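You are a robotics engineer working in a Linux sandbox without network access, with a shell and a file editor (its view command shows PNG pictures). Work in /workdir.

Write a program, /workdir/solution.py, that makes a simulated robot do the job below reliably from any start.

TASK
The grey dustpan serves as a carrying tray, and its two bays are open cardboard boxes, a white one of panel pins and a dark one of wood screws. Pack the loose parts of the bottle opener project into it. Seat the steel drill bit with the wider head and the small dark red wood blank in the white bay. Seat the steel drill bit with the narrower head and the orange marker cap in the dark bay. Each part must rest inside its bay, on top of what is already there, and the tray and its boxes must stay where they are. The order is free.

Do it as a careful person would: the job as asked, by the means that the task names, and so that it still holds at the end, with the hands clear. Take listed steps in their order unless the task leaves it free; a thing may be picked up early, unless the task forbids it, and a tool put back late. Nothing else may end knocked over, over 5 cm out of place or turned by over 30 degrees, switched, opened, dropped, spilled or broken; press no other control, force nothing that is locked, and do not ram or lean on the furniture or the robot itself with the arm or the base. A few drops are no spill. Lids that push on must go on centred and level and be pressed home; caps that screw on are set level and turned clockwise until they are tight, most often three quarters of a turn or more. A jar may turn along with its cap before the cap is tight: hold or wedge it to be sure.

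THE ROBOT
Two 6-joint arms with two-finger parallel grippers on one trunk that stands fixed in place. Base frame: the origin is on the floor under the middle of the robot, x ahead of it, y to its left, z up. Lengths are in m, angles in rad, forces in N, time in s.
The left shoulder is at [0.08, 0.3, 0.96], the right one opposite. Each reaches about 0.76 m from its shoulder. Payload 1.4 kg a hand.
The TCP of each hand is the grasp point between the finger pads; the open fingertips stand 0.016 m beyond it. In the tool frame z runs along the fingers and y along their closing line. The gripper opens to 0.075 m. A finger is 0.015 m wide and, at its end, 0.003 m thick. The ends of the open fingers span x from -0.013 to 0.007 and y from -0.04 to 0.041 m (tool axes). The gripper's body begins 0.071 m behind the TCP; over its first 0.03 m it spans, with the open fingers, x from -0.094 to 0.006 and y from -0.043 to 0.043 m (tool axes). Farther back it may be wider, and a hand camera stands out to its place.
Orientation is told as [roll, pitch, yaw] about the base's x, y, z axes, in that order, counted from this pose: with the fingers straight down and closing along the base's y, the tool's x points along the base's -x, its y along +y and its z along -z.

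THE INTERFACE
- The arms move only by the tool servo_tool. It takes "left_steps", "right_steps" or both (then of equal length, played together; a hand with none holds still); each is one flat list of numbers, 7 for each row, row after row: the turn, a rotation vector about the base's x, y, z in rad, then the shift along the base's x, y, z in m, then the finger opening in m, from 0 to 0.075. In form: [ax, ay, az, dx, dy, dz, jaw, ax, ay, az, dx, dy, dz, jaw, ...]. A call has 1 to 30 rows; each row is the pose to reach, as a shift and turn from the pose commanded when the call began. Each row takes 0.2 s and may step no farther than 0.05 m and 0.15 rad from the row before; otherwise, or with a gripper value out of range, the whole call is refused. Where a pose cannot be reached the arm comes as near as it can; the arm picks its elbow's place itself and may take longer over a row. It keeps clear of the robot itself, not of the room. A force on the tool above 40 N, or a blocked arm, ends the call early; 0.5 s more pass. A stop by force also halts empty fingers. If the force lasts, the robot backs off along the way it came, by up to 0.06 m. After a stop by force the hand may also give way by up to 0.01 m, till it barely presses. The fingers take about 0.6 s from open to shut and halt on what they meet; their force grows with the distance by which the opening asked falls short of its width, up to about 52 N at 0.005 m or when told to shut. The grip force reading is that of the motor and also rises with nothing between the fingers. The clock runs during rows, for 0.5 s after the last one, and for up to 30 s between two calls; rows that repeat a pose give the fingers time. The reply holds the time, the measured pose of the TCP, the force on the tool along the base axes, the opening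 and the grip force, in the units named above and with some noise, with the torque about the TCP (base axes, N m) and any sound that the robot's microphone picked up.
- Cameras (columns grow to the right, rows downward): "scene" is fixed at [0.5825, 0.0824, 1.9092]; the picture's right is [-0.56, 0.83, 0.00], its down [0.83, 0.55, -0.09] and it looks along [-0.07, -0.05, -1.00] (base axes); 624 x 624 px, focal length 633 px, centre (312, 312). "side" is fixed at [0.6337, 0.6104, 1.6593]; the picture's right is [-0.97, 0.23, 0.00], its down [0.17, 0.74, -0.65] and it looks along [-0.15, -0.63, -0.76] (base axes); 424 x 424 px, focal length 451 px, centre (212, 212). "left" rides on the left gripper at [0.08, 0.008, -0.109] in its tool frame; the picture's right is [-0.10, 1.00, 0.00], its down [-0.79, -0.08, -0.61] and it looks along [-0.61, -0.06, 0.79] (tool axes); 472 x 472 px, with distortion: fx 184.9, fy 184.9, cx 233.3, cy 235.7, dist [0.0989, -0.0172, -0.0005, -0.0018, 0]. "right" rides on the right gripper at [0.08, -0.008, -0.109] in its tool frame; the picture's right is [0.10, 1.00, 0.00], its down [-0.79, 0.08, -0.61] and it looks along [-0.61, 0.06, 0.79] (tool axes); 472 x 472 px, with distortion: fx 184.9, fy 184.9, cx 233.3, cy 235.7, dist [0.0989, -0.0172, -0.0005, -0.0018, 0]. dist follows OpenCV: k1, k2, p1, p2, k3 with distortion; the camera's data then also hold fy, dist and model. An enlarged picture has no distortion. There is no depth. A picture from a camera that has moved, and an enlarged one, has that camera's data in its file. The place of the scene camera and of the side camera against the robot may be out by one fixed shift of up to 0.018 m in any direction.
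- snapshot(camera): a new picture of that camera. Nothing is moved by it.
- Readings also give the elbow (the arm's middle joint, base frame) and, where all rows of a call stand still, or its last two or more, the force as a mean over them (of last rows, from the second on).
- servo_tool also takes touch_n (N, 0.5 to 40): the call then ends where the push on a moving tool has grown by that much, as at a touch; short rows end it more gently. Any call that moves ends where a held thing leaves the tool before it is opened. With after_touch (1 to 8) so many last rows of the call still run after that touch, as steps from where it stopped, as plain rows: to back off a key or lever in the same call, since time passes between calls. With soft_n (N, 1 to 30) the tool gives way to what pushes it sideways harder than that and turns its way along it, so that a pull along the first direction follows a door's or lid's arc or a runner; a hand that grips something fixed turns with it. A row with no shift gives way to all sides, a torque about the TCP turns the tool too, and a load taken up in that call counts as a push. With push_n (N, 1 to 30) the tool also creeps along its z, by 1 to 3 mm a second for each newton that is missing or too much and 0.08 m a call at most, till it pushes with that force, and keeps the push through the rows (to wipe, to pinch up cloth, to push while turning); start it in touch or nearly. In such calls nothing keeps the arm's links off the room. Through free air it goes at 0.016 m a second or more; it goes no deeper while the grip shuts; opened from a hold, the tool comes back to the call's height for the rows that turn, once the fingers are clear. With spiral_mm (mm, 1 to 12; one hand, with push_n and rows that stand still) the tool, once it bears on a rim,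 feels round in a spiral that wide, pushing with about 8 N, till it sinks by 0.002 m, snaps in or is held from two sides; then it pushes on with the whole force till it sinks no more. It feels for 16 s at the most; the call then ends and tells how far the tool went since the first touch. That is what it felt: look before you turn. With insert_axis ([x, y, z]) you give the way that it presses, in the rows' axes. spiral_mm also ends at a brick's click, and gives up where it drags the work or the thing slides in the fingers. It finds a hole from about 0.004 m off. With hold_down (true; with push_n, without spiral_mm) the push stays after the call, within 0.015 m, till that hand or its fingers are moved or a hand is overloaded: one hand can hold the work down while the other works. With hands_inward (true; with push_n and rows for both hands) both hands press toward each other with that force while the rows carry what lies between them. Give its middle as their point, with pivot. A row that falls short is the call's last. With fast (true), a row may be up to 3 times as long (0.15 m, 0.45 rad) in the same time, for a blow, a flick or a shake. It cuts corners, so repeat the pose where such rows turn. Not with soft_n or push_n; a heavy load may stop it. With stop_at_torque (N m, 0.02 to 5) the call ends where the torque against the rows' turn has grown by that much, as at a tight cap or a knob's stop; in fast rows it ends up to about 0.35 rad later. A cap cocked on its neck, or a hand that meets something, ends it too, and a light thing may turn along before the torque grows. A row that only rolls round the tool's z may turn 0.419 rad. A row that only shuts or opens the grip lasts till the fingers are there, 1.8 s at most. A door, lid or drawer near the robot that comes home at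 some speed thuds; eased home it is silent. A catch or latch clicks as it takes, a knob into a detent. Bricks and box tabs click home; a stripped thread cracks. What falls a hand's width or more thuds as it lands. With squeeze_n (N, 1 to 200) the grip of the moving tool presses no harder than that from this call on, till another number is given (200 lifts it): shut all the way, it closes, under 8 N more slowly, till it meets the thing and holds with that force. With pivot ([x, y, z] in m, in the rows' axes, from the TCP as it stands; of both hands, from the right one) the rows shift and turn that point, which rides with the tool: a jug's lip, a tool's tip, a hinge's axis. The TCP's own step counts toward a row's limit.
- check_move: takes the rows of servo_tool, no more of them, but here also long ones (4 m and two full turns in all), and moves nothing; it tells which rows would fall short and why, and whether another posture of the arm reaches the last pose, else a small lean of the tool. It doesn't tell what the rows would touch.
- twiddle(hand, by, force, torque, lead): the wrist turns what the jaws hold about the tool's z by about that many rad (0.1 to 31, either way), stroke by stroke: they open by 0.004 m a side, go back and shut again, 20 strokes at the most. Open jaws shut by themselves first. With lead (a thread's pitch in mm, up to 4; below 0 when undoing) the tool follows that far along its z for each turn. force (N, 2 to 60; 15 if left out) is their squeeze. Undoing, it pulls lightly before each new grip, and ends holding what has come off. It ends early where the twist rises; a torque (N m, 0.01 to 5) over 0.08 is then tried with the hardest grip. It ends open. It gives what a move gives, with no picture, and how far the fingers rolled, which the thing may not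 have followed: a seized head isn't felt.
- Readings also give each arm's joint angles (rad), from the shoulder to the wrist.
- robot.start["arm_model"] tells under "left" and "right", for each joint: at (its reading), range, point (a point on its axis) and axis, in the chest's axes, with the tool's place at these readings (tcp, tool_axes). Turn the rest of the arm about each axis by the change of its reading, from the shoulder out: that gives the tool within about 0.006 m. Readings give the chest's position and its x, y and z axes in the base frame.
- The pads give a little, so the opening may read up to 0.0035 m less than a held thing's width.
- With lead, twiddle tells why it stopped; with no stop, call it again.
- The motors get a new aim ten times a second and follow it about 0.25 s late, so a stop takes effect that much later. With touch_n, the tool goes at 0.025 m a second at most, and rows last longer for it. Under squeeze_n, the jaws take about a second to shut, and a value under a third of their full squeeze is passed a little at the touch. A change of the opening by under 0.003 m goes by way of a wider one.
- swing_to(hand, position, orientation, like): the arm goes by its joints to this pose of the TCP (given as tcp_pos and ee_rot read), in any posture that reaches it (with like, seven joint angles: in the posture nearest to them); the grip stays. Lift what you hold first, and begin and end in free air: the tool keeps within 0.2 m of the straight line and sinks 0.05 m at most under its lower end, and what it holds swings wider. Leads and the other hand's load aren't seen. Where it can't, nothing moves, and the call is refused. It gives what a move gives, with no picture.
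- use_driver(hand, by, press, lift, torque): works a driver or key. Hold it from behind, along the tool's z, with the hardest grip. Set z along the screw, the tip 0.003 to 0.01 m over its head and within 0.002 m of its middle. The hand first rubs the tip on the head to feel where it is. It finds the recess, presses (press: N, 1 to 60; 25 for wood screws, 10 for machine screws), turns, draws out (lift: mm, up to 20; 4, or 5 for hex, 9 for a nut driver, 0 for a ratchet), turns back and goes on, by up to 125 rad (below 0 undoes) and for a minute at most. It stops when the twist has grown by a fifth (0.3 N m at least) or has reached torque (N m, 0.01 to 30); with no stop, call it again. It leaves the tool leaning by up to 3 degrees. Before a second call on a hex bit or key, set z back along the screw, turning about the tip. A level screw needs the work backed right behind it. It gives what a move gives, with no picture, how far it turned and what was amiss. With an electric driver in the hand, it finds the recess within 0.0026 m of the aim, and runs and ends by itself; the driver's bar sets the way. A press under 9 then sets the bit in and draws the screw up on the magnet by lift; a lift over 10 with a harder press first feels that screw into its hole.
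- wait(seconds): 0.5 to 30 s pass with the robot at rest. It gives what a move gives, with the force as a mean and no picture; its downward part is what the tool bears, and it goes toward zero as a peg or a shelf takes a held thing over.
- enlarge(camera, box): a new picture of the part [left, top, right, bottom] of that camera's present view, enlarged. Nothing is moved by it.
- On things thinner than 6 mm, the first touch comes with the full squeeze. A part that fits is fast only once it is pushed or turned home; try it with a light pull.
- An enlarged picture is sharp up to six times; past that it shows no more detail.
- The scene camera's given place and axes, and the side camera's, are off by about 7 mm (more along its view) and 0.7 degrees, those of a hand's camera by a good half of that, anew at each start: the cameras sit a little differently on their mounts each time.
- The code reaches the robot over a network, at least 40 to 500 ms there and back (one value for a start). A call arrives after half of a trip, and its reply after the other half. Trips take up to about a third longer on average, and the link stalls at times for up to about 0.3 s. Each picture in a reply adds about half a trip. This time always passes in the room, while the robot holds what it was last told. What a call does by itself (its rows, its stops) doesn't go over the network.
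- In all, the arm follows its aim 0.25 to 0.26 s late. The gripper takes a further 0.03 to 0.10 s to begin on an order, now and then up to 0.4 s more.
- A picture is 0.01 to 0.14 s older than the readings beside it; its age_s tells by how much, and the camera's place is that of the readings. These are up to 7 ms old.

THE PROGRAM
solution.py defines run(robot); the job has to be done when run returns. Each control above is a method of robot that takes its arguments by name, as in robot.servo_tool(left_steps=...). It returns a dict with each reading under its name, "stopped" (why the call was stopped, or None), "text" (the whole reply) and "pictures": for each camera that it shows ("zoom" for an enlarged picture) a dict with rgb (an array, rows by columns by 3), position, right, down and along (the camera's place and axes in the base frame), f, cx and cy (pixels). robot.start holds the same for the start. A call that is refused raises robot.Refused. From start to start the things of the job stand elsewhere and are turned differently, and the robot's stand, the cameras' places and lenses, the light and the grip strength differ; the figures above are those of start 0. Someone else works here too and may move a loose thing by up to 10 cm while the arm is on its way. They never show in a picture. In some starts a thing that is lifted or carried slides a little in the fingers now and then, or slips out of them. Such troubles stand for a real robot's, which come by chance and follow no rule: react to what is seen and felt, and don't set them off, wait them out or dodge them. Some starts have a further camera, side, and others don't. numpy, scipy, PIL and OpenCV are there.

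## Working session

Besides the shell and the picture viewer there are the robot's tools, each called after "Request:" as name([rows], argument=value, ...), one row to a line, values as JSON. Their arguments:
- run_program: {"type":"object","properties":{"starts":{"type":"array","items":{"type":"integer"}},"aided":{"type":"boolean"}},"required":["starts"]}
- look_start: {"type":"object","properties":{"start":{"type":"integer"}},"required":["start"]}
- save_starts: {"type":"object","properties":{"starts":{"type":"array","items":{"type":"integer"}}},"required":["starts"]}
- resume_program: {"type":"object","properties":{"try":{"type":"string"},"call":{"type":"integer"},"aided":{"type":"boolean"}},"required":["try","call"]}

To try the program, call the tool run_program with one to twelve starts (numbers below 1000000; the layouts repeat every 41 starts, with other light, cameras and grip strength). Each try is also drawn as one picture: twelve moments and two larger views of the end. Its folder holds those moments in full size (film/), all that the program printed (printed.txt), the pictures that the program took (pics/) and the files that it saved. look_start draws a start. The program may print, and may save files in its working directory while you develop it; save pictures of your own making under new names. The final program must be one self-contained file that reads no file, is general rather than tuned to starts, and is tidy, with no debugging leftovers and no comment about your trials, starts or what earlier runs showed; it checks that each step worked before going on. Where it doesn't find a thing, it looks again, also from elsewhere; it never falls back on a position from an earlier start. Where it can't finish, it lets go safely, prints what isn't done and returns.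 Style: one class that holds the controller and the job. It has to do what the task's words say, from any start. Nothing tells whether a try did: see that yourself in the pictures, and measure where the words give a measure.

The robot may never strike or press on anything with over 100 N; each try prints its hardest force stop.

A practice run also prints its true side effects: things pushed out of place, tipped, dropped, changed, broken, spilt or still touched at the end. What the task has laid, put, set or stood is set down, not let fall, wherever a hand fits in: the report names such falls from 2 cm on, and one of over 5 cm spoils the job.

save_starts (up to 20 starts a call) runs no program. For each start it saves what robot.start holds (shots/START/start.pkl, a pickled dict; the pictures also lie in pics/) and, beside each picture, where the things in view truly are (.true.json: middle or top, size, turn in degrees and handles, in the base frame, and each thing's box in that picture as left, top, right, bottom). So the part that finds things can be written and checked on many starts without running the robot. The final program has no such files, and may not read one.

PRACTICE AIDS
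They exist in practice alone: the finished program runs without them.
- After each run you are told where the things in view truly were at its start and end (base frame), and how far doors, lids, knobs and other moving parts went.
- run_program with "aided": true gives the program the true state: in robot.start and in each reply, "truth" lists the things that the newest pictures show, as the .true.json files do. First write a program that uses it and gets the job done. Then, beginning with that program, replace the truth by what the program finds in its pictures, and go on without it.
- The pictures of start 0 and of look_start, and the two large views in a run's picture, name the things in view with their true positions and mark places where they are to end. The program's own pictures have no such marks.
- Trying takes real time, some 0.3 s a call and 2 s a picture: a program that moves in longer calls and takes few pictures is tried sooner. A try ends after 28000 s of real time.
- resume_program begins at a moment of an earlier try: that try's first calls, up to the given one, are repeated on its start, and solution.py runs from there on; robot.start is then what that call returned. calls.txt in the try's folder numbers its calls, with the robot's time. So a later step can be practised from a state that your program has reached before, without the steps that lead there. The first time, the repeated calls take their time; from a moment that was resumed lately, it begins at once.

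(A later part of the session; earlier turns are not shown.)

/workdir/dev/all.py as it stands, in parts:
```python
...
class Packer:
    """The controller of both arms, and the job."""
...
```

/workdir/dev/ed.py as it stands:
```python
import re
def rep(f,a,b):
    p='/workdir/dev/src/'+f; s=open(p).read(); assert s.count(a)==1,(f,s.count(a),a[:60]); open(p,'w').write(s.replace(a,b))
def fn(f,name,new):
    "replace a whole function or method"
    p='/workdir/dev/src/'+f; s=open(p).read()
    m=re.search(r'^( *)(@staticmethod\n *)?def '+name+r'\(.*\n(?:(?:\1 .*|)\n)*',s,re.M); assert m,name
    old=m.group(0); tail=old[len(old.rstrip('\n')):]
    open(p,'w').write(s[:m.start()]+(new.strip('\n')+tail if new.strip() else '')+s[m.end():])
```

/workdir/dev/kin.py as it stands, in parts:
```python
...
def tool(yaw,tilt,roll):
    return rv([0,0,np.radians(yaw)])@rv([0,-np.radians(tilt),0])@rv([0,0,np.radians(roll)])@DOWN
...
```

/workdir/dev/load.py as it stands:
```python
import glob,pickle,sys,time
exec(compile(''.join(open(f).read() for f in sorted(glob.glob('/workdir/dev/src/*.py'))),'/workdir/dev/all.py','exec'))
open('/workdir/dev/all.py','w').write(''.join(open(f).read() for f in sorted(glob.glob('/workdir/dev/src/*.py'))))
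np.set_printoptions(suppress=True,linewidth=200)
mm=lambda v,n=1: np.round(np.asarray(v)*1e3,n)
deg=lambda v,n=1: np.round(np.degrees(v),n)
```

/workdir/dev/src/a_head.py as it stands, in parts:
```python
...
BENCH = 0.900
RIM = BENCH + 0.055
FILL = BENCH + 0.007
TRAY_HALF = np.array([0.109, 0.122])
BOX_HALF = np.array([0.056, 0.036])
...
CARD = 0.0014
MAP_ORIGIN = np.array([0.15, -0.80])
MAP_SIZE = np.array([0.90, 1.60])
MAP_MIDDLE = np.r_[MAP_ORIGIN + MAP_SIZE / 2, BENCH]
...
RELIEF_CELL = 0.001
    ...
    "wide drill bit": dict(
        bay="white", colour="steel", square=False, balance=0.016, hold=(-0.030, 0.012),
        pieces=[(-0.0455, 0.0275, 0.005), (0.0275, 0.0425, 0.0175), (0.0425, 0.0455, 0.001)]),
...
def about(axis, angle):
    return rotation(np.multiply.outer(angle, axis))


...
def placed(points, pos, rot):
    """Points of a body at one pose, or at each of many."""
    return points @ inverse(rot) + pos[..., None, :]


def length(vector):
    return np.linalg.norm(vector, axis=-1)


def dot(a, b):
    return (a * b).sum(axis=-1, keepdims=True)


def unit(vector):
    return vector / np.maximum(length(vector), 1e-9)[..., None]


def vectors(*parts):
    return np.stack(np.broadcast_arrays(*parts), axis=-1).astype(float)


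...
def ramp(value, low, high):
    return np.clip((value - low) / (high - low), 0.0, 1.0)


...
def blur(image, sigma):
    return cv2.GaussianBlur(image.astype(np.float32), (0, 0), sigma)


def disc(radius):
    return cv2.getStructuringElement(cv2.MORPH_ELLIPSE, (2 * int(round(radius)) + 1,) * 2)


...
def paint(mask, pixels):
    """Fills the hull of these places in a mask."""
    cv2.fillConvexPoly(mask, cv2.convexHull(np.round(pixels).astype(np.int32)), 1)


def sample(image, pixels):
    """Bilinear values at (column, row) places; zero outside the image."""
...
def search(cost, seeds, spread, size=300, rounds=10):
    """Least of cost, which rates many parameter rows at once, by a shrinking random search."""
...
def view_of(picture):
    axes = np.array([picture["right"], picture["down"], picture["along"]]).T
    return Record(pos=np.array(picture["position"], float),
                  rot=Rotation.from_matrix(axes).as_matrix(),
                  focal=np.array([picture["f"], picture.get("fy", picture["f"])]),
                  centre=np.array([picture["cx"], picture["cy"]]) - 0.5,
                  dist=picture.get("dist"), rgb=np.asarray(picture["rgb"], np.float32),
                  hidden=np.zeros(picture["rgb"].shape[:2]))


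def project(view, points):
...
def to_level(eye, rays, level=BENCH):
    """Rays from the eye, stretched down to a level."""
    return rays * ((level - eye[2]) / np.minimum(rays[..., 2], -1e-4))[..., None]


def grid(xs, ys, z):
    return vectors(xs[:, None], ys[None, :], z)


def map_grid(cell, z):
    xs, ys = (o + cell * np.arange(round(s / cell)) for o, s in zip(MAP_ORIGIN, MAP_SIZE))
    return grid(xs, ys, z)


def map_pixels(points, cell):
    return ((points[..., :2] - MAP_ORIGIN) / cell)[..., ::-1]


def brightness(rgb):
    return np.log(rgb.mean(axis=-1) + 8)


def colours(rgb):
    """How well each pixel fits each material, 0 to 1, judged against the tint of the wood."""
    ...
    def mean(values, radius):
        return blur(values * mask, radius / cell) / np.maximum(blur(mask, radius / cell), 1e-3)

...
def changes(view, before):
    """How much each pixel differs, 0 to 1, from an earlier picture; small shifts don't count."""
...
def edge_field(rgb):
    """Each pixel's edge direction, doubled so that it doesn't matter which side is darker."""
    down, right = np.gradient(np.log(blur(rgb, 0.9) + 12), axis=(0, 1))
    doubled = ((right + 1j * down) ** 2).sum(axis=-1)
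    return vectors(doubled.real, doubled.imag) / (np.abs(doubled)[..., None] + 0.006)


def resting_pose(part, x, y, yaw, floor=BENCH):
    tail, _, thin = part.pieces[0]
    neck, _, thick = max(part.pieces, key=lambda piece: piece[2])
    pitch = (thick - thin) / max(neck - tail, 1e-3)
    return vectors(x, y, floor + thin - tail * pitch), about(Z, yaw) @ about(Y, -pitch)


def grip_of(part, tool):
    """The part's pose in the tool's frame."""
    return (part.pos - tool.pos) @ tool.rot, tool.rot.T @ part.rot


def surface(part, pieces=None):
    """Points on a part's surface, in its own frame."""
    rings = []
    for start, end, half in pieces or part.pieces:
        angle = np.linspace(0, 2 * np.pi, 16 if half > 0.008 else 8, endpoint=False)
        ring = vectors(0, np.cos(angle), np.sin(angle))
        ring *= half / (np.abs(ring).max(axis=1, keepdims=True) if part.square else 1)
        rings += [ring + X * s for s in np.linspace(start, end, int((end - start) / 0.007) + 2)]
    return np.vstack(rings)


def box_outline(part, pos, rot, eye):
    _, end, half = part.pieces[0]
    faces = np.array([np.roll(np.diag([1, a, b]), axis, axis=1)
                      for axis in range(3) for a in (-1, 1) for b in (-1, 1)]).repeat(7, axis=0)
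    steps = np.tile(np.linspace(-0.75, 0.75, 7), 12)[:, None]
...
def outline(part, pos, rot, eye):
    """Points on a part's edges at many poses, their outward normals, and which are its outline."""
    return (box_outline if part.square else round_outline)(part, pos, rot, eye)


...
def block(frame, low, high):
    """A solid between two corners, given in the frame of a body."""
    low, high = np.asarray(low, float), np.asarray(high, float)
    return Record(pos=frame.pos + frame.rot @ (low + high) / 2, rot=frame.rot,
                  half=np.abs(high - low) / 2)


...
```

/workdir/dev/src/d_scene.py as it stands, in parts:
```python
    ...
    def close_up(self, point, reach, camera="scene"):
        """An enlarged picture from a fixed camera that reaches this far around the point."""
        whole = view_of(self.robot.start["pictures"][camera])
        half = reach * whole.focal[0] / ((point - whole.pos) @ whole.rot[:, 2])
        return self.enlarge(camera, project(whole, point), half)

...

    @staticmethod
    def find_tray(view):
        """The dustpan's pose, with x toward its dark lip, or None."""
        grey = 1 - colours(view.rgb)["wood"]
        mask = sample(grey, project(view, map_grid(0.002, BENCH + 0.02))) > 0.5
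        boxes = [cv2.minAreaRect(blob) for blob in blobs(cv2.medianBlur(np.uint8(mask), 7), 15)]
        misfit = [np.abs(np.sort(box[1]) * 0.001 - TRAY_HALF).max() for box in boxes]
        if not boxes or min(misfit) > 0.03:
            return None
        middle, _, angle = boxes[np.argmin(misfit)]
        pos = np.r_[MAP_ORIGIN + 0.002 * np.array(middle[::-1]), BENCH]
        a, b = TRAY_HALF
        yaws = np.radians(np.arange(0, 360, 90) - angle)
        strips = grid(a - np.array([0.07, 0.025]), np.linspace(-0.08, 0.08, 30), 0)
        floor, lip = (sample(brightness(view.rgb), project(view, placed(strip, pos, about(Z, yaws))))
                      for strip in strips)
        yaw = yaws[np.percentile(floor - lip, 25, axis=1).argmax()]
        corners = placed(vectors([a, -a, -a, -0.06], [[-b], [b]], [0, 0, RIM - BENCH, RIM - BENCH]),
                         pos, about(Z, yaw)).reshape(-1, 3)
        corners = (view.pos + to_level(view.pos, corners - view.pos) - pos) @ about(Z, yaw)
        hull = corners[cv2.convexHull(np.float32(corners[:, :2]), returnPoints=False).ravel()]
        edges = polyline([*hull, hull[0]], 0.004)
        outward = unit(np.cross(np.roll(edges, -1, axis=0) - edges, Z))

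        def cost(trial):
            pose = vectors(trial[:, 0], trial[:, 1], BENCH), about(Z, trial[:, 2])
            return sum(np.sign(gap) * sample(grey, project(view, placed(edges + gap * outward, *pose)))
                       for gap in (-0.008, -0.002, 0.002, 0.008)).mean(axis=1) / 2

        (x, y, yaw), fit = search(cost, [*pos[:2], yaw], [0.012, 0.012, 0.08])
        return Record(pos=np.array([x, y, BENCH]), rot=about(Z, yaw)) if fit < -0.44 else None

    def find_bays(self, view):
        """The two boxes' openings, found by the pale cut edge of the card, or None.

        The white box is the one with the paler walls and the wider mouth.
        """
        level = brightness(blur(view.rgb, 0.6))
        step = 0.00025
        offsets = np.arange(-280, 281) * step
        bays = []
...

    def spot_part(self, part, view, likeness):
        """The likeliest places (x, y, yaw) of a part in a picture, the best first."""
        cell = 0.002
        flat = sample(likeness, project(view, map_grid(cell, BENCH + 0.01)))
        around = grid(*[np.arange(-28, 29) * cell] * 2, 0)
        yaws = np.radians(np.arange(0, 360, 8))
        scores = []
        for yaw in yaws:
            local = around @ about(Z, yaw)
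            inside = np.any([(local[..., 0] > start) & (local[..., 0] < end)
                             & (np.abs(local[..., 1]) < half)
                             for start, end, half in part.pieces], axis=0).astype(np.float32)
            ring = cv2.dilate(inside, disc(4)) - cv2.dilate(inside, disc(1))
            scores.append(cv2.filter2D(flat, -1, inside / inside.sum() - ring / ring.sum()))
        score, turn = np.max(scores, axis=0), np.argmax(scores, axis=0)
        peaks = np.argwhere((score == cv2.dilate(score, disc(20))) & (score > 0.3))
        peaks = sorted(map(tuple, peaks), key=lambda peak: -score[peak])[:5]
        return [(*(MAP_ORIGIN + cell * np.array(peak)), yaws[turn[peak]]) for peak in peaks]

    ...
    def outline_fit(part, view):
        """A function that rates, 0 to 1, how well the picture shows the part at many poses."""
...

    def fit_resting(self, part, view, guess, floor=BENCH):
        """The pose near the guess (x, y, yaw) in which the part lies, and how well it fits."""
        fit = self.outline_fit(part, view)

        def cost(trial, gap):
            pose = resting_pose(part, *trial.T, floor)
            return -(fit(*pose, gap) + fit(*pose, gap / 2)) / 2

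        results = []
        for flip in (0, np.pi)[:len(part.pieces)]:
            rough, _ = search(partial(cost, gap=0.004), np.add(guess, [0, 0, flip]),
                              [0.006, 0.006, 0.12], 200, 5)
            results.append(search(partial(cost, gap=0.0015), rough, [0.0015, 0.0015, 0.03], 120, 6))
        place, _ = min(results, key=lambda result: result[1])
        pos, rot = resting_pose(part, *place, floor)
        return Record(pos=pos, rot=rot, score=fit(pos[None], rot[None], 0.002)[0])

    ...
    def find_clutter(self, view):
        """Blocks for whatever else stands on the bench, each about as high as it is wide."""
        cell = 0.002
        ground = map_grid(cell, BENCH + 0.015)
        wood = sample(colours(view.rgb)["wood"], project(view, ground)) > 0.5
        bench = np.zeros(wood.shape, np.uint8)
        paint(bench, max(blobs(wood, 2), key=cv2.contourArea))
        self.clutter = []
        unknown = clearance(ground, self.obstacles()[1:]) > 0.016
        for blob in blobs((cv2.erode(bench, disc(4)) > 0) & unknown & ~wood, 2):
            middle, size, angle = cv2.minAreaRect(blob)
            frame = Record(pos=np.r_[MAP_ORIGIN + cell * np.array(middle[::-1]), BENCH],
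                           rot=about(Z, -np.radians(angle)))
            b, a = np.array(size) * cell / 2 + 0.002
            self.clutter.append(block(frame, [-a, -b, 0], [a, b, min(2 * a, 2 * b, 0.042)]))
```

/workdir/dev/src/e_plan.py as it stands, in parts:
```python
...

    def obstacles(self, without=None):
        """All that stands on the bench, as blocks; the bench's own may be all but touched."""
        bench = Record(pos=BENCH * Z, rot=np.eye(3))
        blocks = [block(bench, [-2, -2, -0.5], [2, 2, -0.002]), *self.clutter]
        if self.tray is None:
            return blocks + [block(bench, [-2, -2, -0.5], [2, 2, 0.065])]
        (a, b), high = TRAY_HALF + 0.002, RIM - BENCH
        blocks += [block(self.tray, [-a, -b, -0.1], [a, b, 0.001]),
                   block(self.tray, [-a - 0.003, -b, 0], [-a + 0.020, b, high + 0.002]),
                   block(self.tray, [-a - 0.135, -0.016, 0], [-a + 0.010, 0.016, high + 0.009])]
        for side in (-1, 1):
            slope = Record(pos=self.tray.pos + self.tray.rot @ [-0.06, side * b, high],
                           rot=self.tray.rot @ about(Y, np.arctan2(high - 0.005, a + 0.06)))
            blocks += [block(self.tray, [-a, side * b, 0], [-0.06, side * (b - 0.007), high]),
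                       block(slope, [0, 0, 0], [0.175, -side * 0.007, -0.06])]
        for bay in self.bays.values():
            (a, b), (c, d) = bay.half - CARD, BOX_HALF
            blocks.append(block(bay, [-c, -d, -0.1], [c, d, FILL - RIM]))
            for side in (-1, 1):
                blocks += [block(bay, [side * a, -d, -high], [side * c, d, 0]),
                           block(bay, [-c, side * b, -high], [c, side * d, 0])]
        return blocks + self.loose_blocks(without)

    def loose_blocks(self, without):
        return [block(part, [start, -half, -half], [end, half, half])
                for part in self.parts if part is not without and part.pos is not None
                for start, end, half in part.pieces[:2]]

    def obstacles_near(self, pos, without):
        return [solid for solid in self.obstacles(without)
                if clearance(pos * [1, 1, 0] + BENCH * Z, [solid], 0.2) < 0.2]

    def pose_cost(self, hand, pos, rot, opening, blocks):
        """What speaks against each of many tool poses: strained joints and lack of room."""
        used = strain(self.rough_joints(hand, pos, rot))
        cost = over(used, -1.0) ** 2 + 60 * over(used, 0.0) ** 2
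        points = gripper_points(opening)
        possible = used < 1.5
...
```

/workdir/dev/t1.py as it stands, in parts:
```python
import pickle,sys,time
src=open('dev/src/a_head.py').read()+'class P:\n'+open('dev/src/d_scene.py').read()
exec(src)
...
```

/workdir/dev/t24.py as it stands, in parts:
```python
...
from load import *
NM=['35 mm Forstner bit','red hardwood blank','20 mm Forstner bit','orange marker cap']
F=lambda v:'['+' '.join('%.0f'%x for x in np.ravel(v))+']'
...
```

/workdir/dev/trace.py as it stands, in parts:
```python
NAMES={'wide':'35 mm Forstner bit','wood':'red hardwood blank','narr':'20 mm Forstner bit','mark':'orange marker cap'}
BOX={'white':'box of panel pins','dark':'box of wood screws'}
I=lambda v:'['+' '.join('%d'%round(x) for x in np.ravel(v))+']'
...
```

View /workdir/dev/t.png

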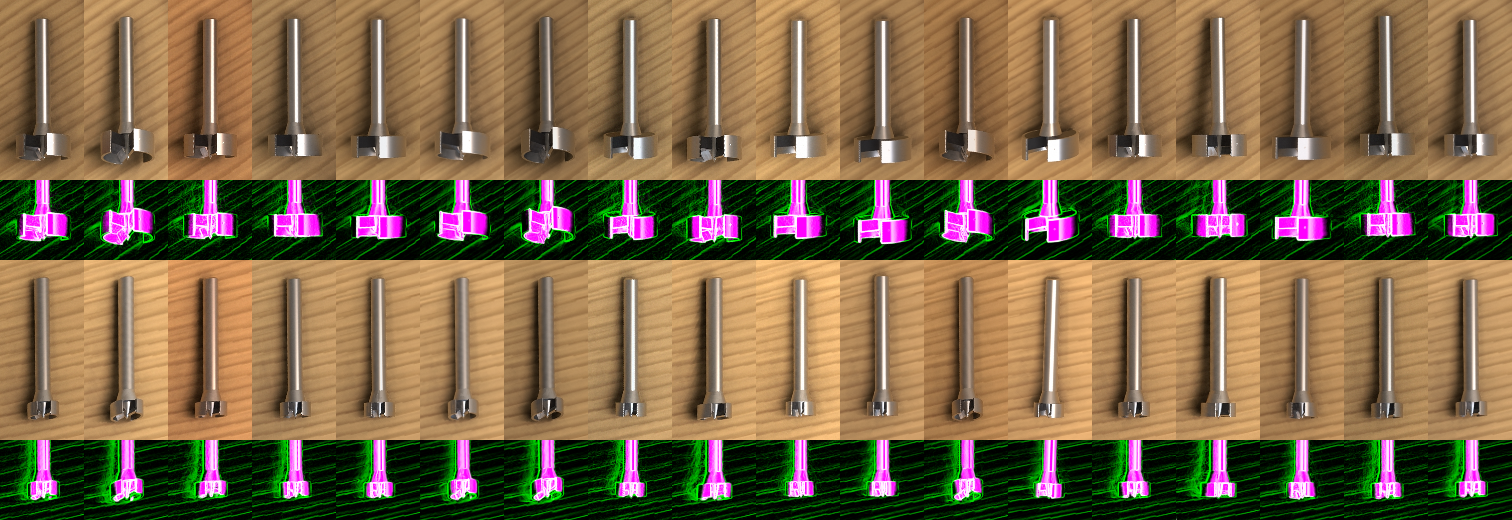

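```bash
cd /workdir/dev; cp -r src src_016; python - <<'EOF'
from ed import *
# ---------------- head
fn('a_head.py','resting_pose','''
def resting_pose(part, x, y, yaw, floor=BENCH):
    """The pose in which a part lies on a level floor."""
    tail, _, thin = part.pieces[0]
    neck, _, thick = max(part.pieces, key=lambda piece: piece[2])
    pitch = (thick - thin) / max(neck - tail, 1e-3)
    return vectors(x, y, floor + thin - tail * pitch), about(Z, yaw) @ about(Y, -pitch)


def leaning_pose(part, x, y, yaw, relief):
    """The pose in which a part lies lowest on a height map."""
    along, thick = np.vstack([vectors(np.linspace(start, end, int((end - start) / 0.005) + 2), half)
                              for start, end, half in part.pieces]).T
    pos, rot = resting_pose(part, x, y, yaw)
    rot = rot[..., None, :, :] @ about(Y, np.radians(np.arange(-45, 46, 3)))
    axis = pos[..., None, None, :] + along[:, None] * rot[..., None, :, 0]
    rise = (BENCH + sample(relief, map_pixels(axis, RELIEF_CELL)) + thick - axis[..., 2]).max(-1)
    lowest = np.eye(rise.shape[-1])[(rise + part.balance * rot[..., 2, 0]).argmin(axis=-1)]
    return pos + dot(lowest, rise) * Z, (lowest[..., None, None] * rot).sum(axis=-3)


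def tray_corners(pos, rot):
    (a, b), high = TRAY_HALF, RIM - BENCH
    return placed(vectors([a, -a, -a, -0.06], [[-b], [b]], [0, 0, high, high]).reshape(-1, 3), pos, rot)
''')
rep('a_head.py','balance=0.016','balance=0.020')
fn('a_head.py','grip_of','''
def grip_of(part, tool):
    """The part's pose in the tool's frame."""
    return (part.pos - tool.pos) @ tool.rot, tool.rot.T @ part.rot


def carried(part, tool):
    """The pose of a held part when the tool has this one."""
    return Record(pos=tool.pos + tool.rot @ part.grip[0], rot=tool.rot @ part.grip[1])


def is_over(pos, frame, half):
    """Whether a place lies over the rectangle around a frame's middle."""
    return bool(np.all(np.abs((pos - frame.pos) @ frame.rot)[:2] < half))


def require(condition, setback):
    if not condition:
        raise RuntimeError(setback)
''')
# ---------------- scene
rep('d_scene.py','''        corners = placed(vectors([a, -a, -a, -0.06], [[-b], [b]], [0, 0, RIM - BENCH, RIM - BENCH]),
                         pos, about(Z, yaw)).reshape(-1, 3)
        corners = (view.pos + to_level(view.pos, corners - view.pos) - pos) @ about(Z, yaw)
''','''        rays = tray_corners(pos, about(Z, yaw)) - view.pos
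        corners = (view.pos + to_level(view.pos, rays) - pos) @ about(Z, yaw)
''')
rep('d_scene.py','''        a, b = TRAY_HALF
        yaws = np.radians(np.arange(0, 360, 90) - angle)
        strips = grid(a - np''','''        yaws = np.radians(np.arange(0, 360, 90) - angle)
        strips = grid(TRAY_HALF[0] - np''')
fn('d_scene.py','likeness','')
fn('d_scene.py','spot_part','''
    @staticmethod
    def spot_part(part, view, likeness, level):
        """The likeliest places (x, y, yaw) of a part in a picture, the best first."""
        cell = 0.002
        flat = sample(likeness, project(view, map_grid(cell, level)))
        around = grid(*[np.arange(-28, 29) * cell] * 2, 0)
        yaws = np.radians(np.arange(0, 360, 8))
        scores = []
        for yaw in yaws:
            local = around @ about(Z, yaw)
            inside = np.any([(local[..., 0] > start) & (local[..., 0] < end)
                             & (np.abs(local[..., 1]) < half)
                             for start, end, half in part.pieces], axis=0).astype(np.float32)
            ring = cv2.dilate(inside, disc(4)) - cv2.dilate(inside, disc(1))
            scores.append(cv2.filter2D(flat, -1, inside / inside.sum() - ring / ring.sum()))
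        score, turn = np.max(scores, axis=0), np.argmax(scores, axis=0)
        peaks = np.argwhere((score == cv2.dilate(score, disc(20))) & (score > 0.25))
        peaks = sorted(map(tuple, peaks), key=lambda peak: -score[peak])[:4]
        return [(*(MAP_ORIGIN + cell * np.array(peak)), yaws[turn[peak]]) for peak in peaks]

    def find_on_bench(self, part, view, enlarging=False):
        """The pose in which a picture shows the part lying on the bench, or None."""
        shares = colours(view.rgb)
        likeness = shares[part.colour] * (1 - self.without_tray(view).hidden)
        if part.colour == "steel":
            level = brightness(blur(view.rgb, view.focal[0] / 600))
            wood = np.average(level, weights=shares["wood"] + 1e-6)
            likeness = likeness * ramp(level - wood, -1.1, -0.6)
        for guess in self.spot_part(part, view, likeness, BENCH + 0.01):
            close = self.close_up(np.r_[guess[:2], BENCH], 0.09) if enlarging else view
            found = self.fit_lying(part, self.outline_fit(part, self.without_tray(close)), guess)
            if found.score > 0.42 and (part.colour != "steel" or self.has_size(part, close, found)):
                return found
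        return None

    def find_on_tray(self, part, view, changed):
        """The pose in which a close-up shows the part lying or leaning on the tray, or None."""
        if part.colour == "steel":
            likeness, fit = changed, self.new_edge_fit(part, view, changed)
        else:
            likeness, fit = colours(view.rgb)[part.colour], self.outline_fit(part, view)
        found = [self.fit_lying(part, fit, guess, partial(leaning_pose, relief=self.relief()))
                 for level in (BENCH + 0.01, RIM - 0.005)
                 for guess in self.spot_part(part, view, likeness, level)[:2]]
        return max((each for each in found if each.score > 0.36), default=None,
                   key=lambda each: each.score)

    def without_tray(self, view):
        """Marks what the tray hides in a picture."""
        corners = tray_corners(self.tray.pos, self.tray.rot)
        if np.all((corners - view.pos) @ view.rot[:, 2] > 0.1):
            paint(view.hidden, project(view, corners))
        return view

    @staticmethod
    def has_size(part, view, pose):
        """Whether the patch of colour at this pose is as long and as wide as the round part."""
        side = unit(np.cross(pose.rot[:, 0], pose.pos - view.pos))
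        around = grid(np.arange(-70, 71), np.arange(-30, 31), 0) @ [pose.rot[:, 0], side, Z]
        other = np.maximum(1 - colours(view.rgb)[part.colour], view.hidden)
        patches, _ = ndimage.label(ndimage.maximum_filter(
            sample(other, project(view, pose.pos + around / 1000)) < 0.5, 3))
        patch = patches == patches[60:80, 30].max()
        long, wide = ((patch.any(axis=axis).sum() - 2) / 1000 for axis in (1, 0))
        return (0.8 < long / (-2 * part.pieces[0][0]) < 1.2
                and 0.65 < wide / (2 * part.pieces[1][2]) < 1.13)
''')
fn('d_scene.py','fit_resting','''
    @staticmethod
    def new_edge_fit(part, view, changed):
        """Like outline_fit, for steel on grey: it goes by edges where the picture has changed."""
        field = edge_field(view.rgb) * changed[..., None]
        pixel = length(view.pos - MAP_MIDDLE) / view.focal[0]
        fields = {}

        def fit(pos, rot, gap):
            if gap not in fields:
                fields[gap] = blur(field, 0.4 * gap / pixel)
            points, normals, _ = outline(part, pos, rot, view.pos)
            pixels = project(view, points)
            right, down = np.moveaxis(unit(project(view, points + gap * normals) - pixels), -1, 0)
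            wanted = vectors(right ** 2 - down ** 2, 2 * right * down)
            return dot(sample(fields[gap], pixels), wanted).mean(axis=(1, 2))

        return fit

    @staticmethod
    def fit_lying(part, fit, guess, lying=resting_pose):
        """The pose near the guess (x, y, yaw) in which the part lies, and how well it fits."""
        def cost(trial, gap):
            pose = lying(part, *trial.T)
            return -(fit(*pose, gap) + fit(*pose, gap / 2)) / 2

        results = []
        for flip in (0, np.pi)[:len(part.pieces)]:
            rough, _ = search(partial(cost, gap=0.004), np.add(guess, [0, 0, flip]),
                              [0.006, 0.006, 0.12], 200, 5)
            results.append(search(partial(cost, gap=0.0015), rough, [0.0015, 0.0015, 0.03], 120, 6))
        place, _ = min(results, key=lambda result: result[1])
        pos, rot = lying(part, *place)
        return Record(pos=pos, rot=rot, score=fit(pos[None], rot[None], 0.002)[0])
''')
rep('a_head.py','hidden=np.zeros(picture["rgb"].shape[:2]))','hidden=np.zeros(picture["rgb"].shape[:2], np.uint8))')
# ---------------- plan
fn('e_plan.py','obstacles','''
    def obstacles(self, without=None):
        """All that stands on the bench, as blocks; the bench's own may be all but touched."""
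        bench = Record(pos=BENCH * Z, rot=np.eye(3))
        if not self.bays:
            return [block(bench, [-2, -2, -0.5], [2, 2, 0.065])]
        return [block(bench, [-2, -2, -0.5], [2, 2, -0.002]), *self.clutter, *self.tray_blocks(),
                *self.loose_blocks(without)]

    def tray_blocks(self):
        (a, b), high = TRAY_HALF + 0.002, RIM - BENCH
        blocks = [block(self.tray, [-a, -b, -0.1], [a, b, 0.002]),
                  block(self.tray, [-a - 0.001, -b, 0], [-a + 0.018, b, high + 0.002]),
                  block(self.tray, [-a - 0.130, -0.016, 0], [-a + 0.010, 0.016, high + 0.009])]
        for side in (-1, 1):
            slope = Record(pos=self.tray.pos + self.tray.rot @ [-0.06, side * b, high],
                           rot=self.tray.rot @ about(Y, np.arctan2(high - 0.005, a + 0.06)))
            blocks += [block(self.tray, [-a, side * b, 0], [-0.06, side * (b - 0.007), high]),
                       block(slope, [0, 0, 0], [0.175, -side * 0.007, -0.06])]
        for bay in self.bays.values():
            (a, b), (c, d) = bay.half - CARD, BOX_HALF
            blocks.append(block(bay, [-c, -d, -0.1], [c, d, FILL - RIM]))
            for side in (-1, 1):
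                blocks += [block(bay, [side * a, -d, -high], [side * c, d, 0]),
                           block(bay, [-c, side * b, -high], [c, side * d, 0])]
        return blocks

    def relief(self):
        """The height of the tray and its boxes over the bench, as an image of the map."""
        heights = np.zeros(np.round(MAP_SIZE / RELIEF_CELL).astype(int), np.float32)
        for solid in self.tray_blocks():
            xs, ys = (np.arange(-half, half, RELIEF_CELL / 2) for half in solid.half[:2])
            top = placed(grid(xs, ys, solid.half[2]).reshape(-1, 3), solid.pos, solid.rot)
            columns, rows = np.round(map_pixels(top, RELIEF_CELL)).astype(int).T
            np.maximum.at(heights, (rows, columns), top[:, 2] - BENCH)
        return heights
''')
EOF
cat > t34.py <<'EOF'
from load import *
NAMES={'wide':'35 mm Forstner bit','wood':'red hardwood blank','narr':'20 mm Forstner bit','mark':'orange marker cap'}
BOX={'white':'box of panel pins','dark':'box of wood screws'}
class Q(Packer):
    def fit_lying(s,*a): r=Packer.fit_lying(*a); s.fits.append(r); return r
for tag in sys.argv[1:]:
    st,S=pickle.load(open(glob.glob(f'scenes_*start{tag}.pkl')[0],'rb')); P=Q(Record(start=st)); out=''
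    P.tray=P.find_tray(view_of(S[0][1])); t=time.time()
    for part,a,b in zip(P.parts,S,S[1:]):
        v=view_of(b[2]); P.bays=P.find_bays(v); P.fits=[]; P.find_on_tray(part,v,changes(v,view_of(a[2]))); T=b[3]
        rel=np.array(T[NAMES[part.name[:4]]]['centre'])+(P.bays[part.bay].pos-T[BOX[part.bay]]['centre'])*[1,1,0]
        if P.fits: r=max(P.fits,key=lambda r:r.score); out+=' | %s %.2f %s p%.0f'%(part.name[:4],r.score,mm(r.pos-rel,0),deg(np.arcsin(r.rot[2,0])))
    print(tag,out,'%.0fs'%(time.time()-t))
EOF
python t34.py 10 43 45 49 52 0 1 > /tmp/a & python t34.py 53 54 57 58 5 6 7; wait; cat /tmp/a
```

```text
53  | wide 0.19 [-1. 29. 26.] p46 | wood 0.72 [ -6.  -6. -24.] p0 | narr 0.18 [-5. -0. 17.] p-20 21s
54  | wide 0.20 [-6.  2.  3.] p13 | wood 0.54 [-2. -1. -0.] p0 18s
57  | wide 0.18 [3. 1. 5.] p1 | wood 0.85 [-2. -1. -0.] p0 | narr 0.10 [-4.  2. 25.] p-32 19s
58  | wide 0.16 [-6.  7.  1.] p10 | wood 0.73 [-2. -0. -0.] p0 | narr 0.11 [-8.  1. 10.] p-11 | mark 0.42 [ 2.  2. 45.] p45 19s
5  | wide 0.16 [ 4. 13. 26.] p46 | wood 0.56 [-6. -1. -6.] p6 | narr 0.12 [-5. -2. 16.] p25 17s
6  | wide 0.15 [-32.  45.  29.] p31 | wood 0.48 [-2. -4. -0.] p0 | narr 0.20 [-6. -7. 20.] p31 18s
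7  | wide 0.15 [-12.  -4.  28.] p-32 | wood 0.88 [-1.  1. -0.] p0 | narr 0.15 [-1. -2.  7.] p13 17s
10  | wide 0.22 [  2.   9. -23.] p10 | wood 0.60 [-1. -0.  1.] p0 | narr 0.05 [  28. -102.   -7.] p4 21s
43  | wide 0.16 [ 2. -6. 28.] p-32 | wood 0.55 [-6. -4.  4.] p27 | narr 0.09 [ -4. -20.  31.] p49 19s
45  | wide 0.13 [31. 29. 45.] p-17 | wood 0.70 [ 8.  1. -0.] p0 | narr 0.14 [-4. -2. 14.] p22 19s
49  | wide 0.23 [ 7. 22. 29.] p52 | wood 0.68 [-3.  5. -0.] p0 | narr 0.09 [-4. -0. 20.] p28 22s
52  | wide 0.21 [-5. -1. 26.] p-29 | wood 0.62 [-5. -3. -2.] p21 | narr 0.17 [  2. -14.  31.] p49 17s
0  | wide 0.39 [-1.  1. -6.] p-11 | wood 0.74 [  3.  -3. -22.] p0 | narr 0.17 [-2. -5. 25.] p-32 17s
1  | wide 0.15 [-2. 26. 24.] p43 | wood 0.56 [-2. -4.  1.] p0 | narr 0.17 [ 1. -3.  7.] p13 16s
```

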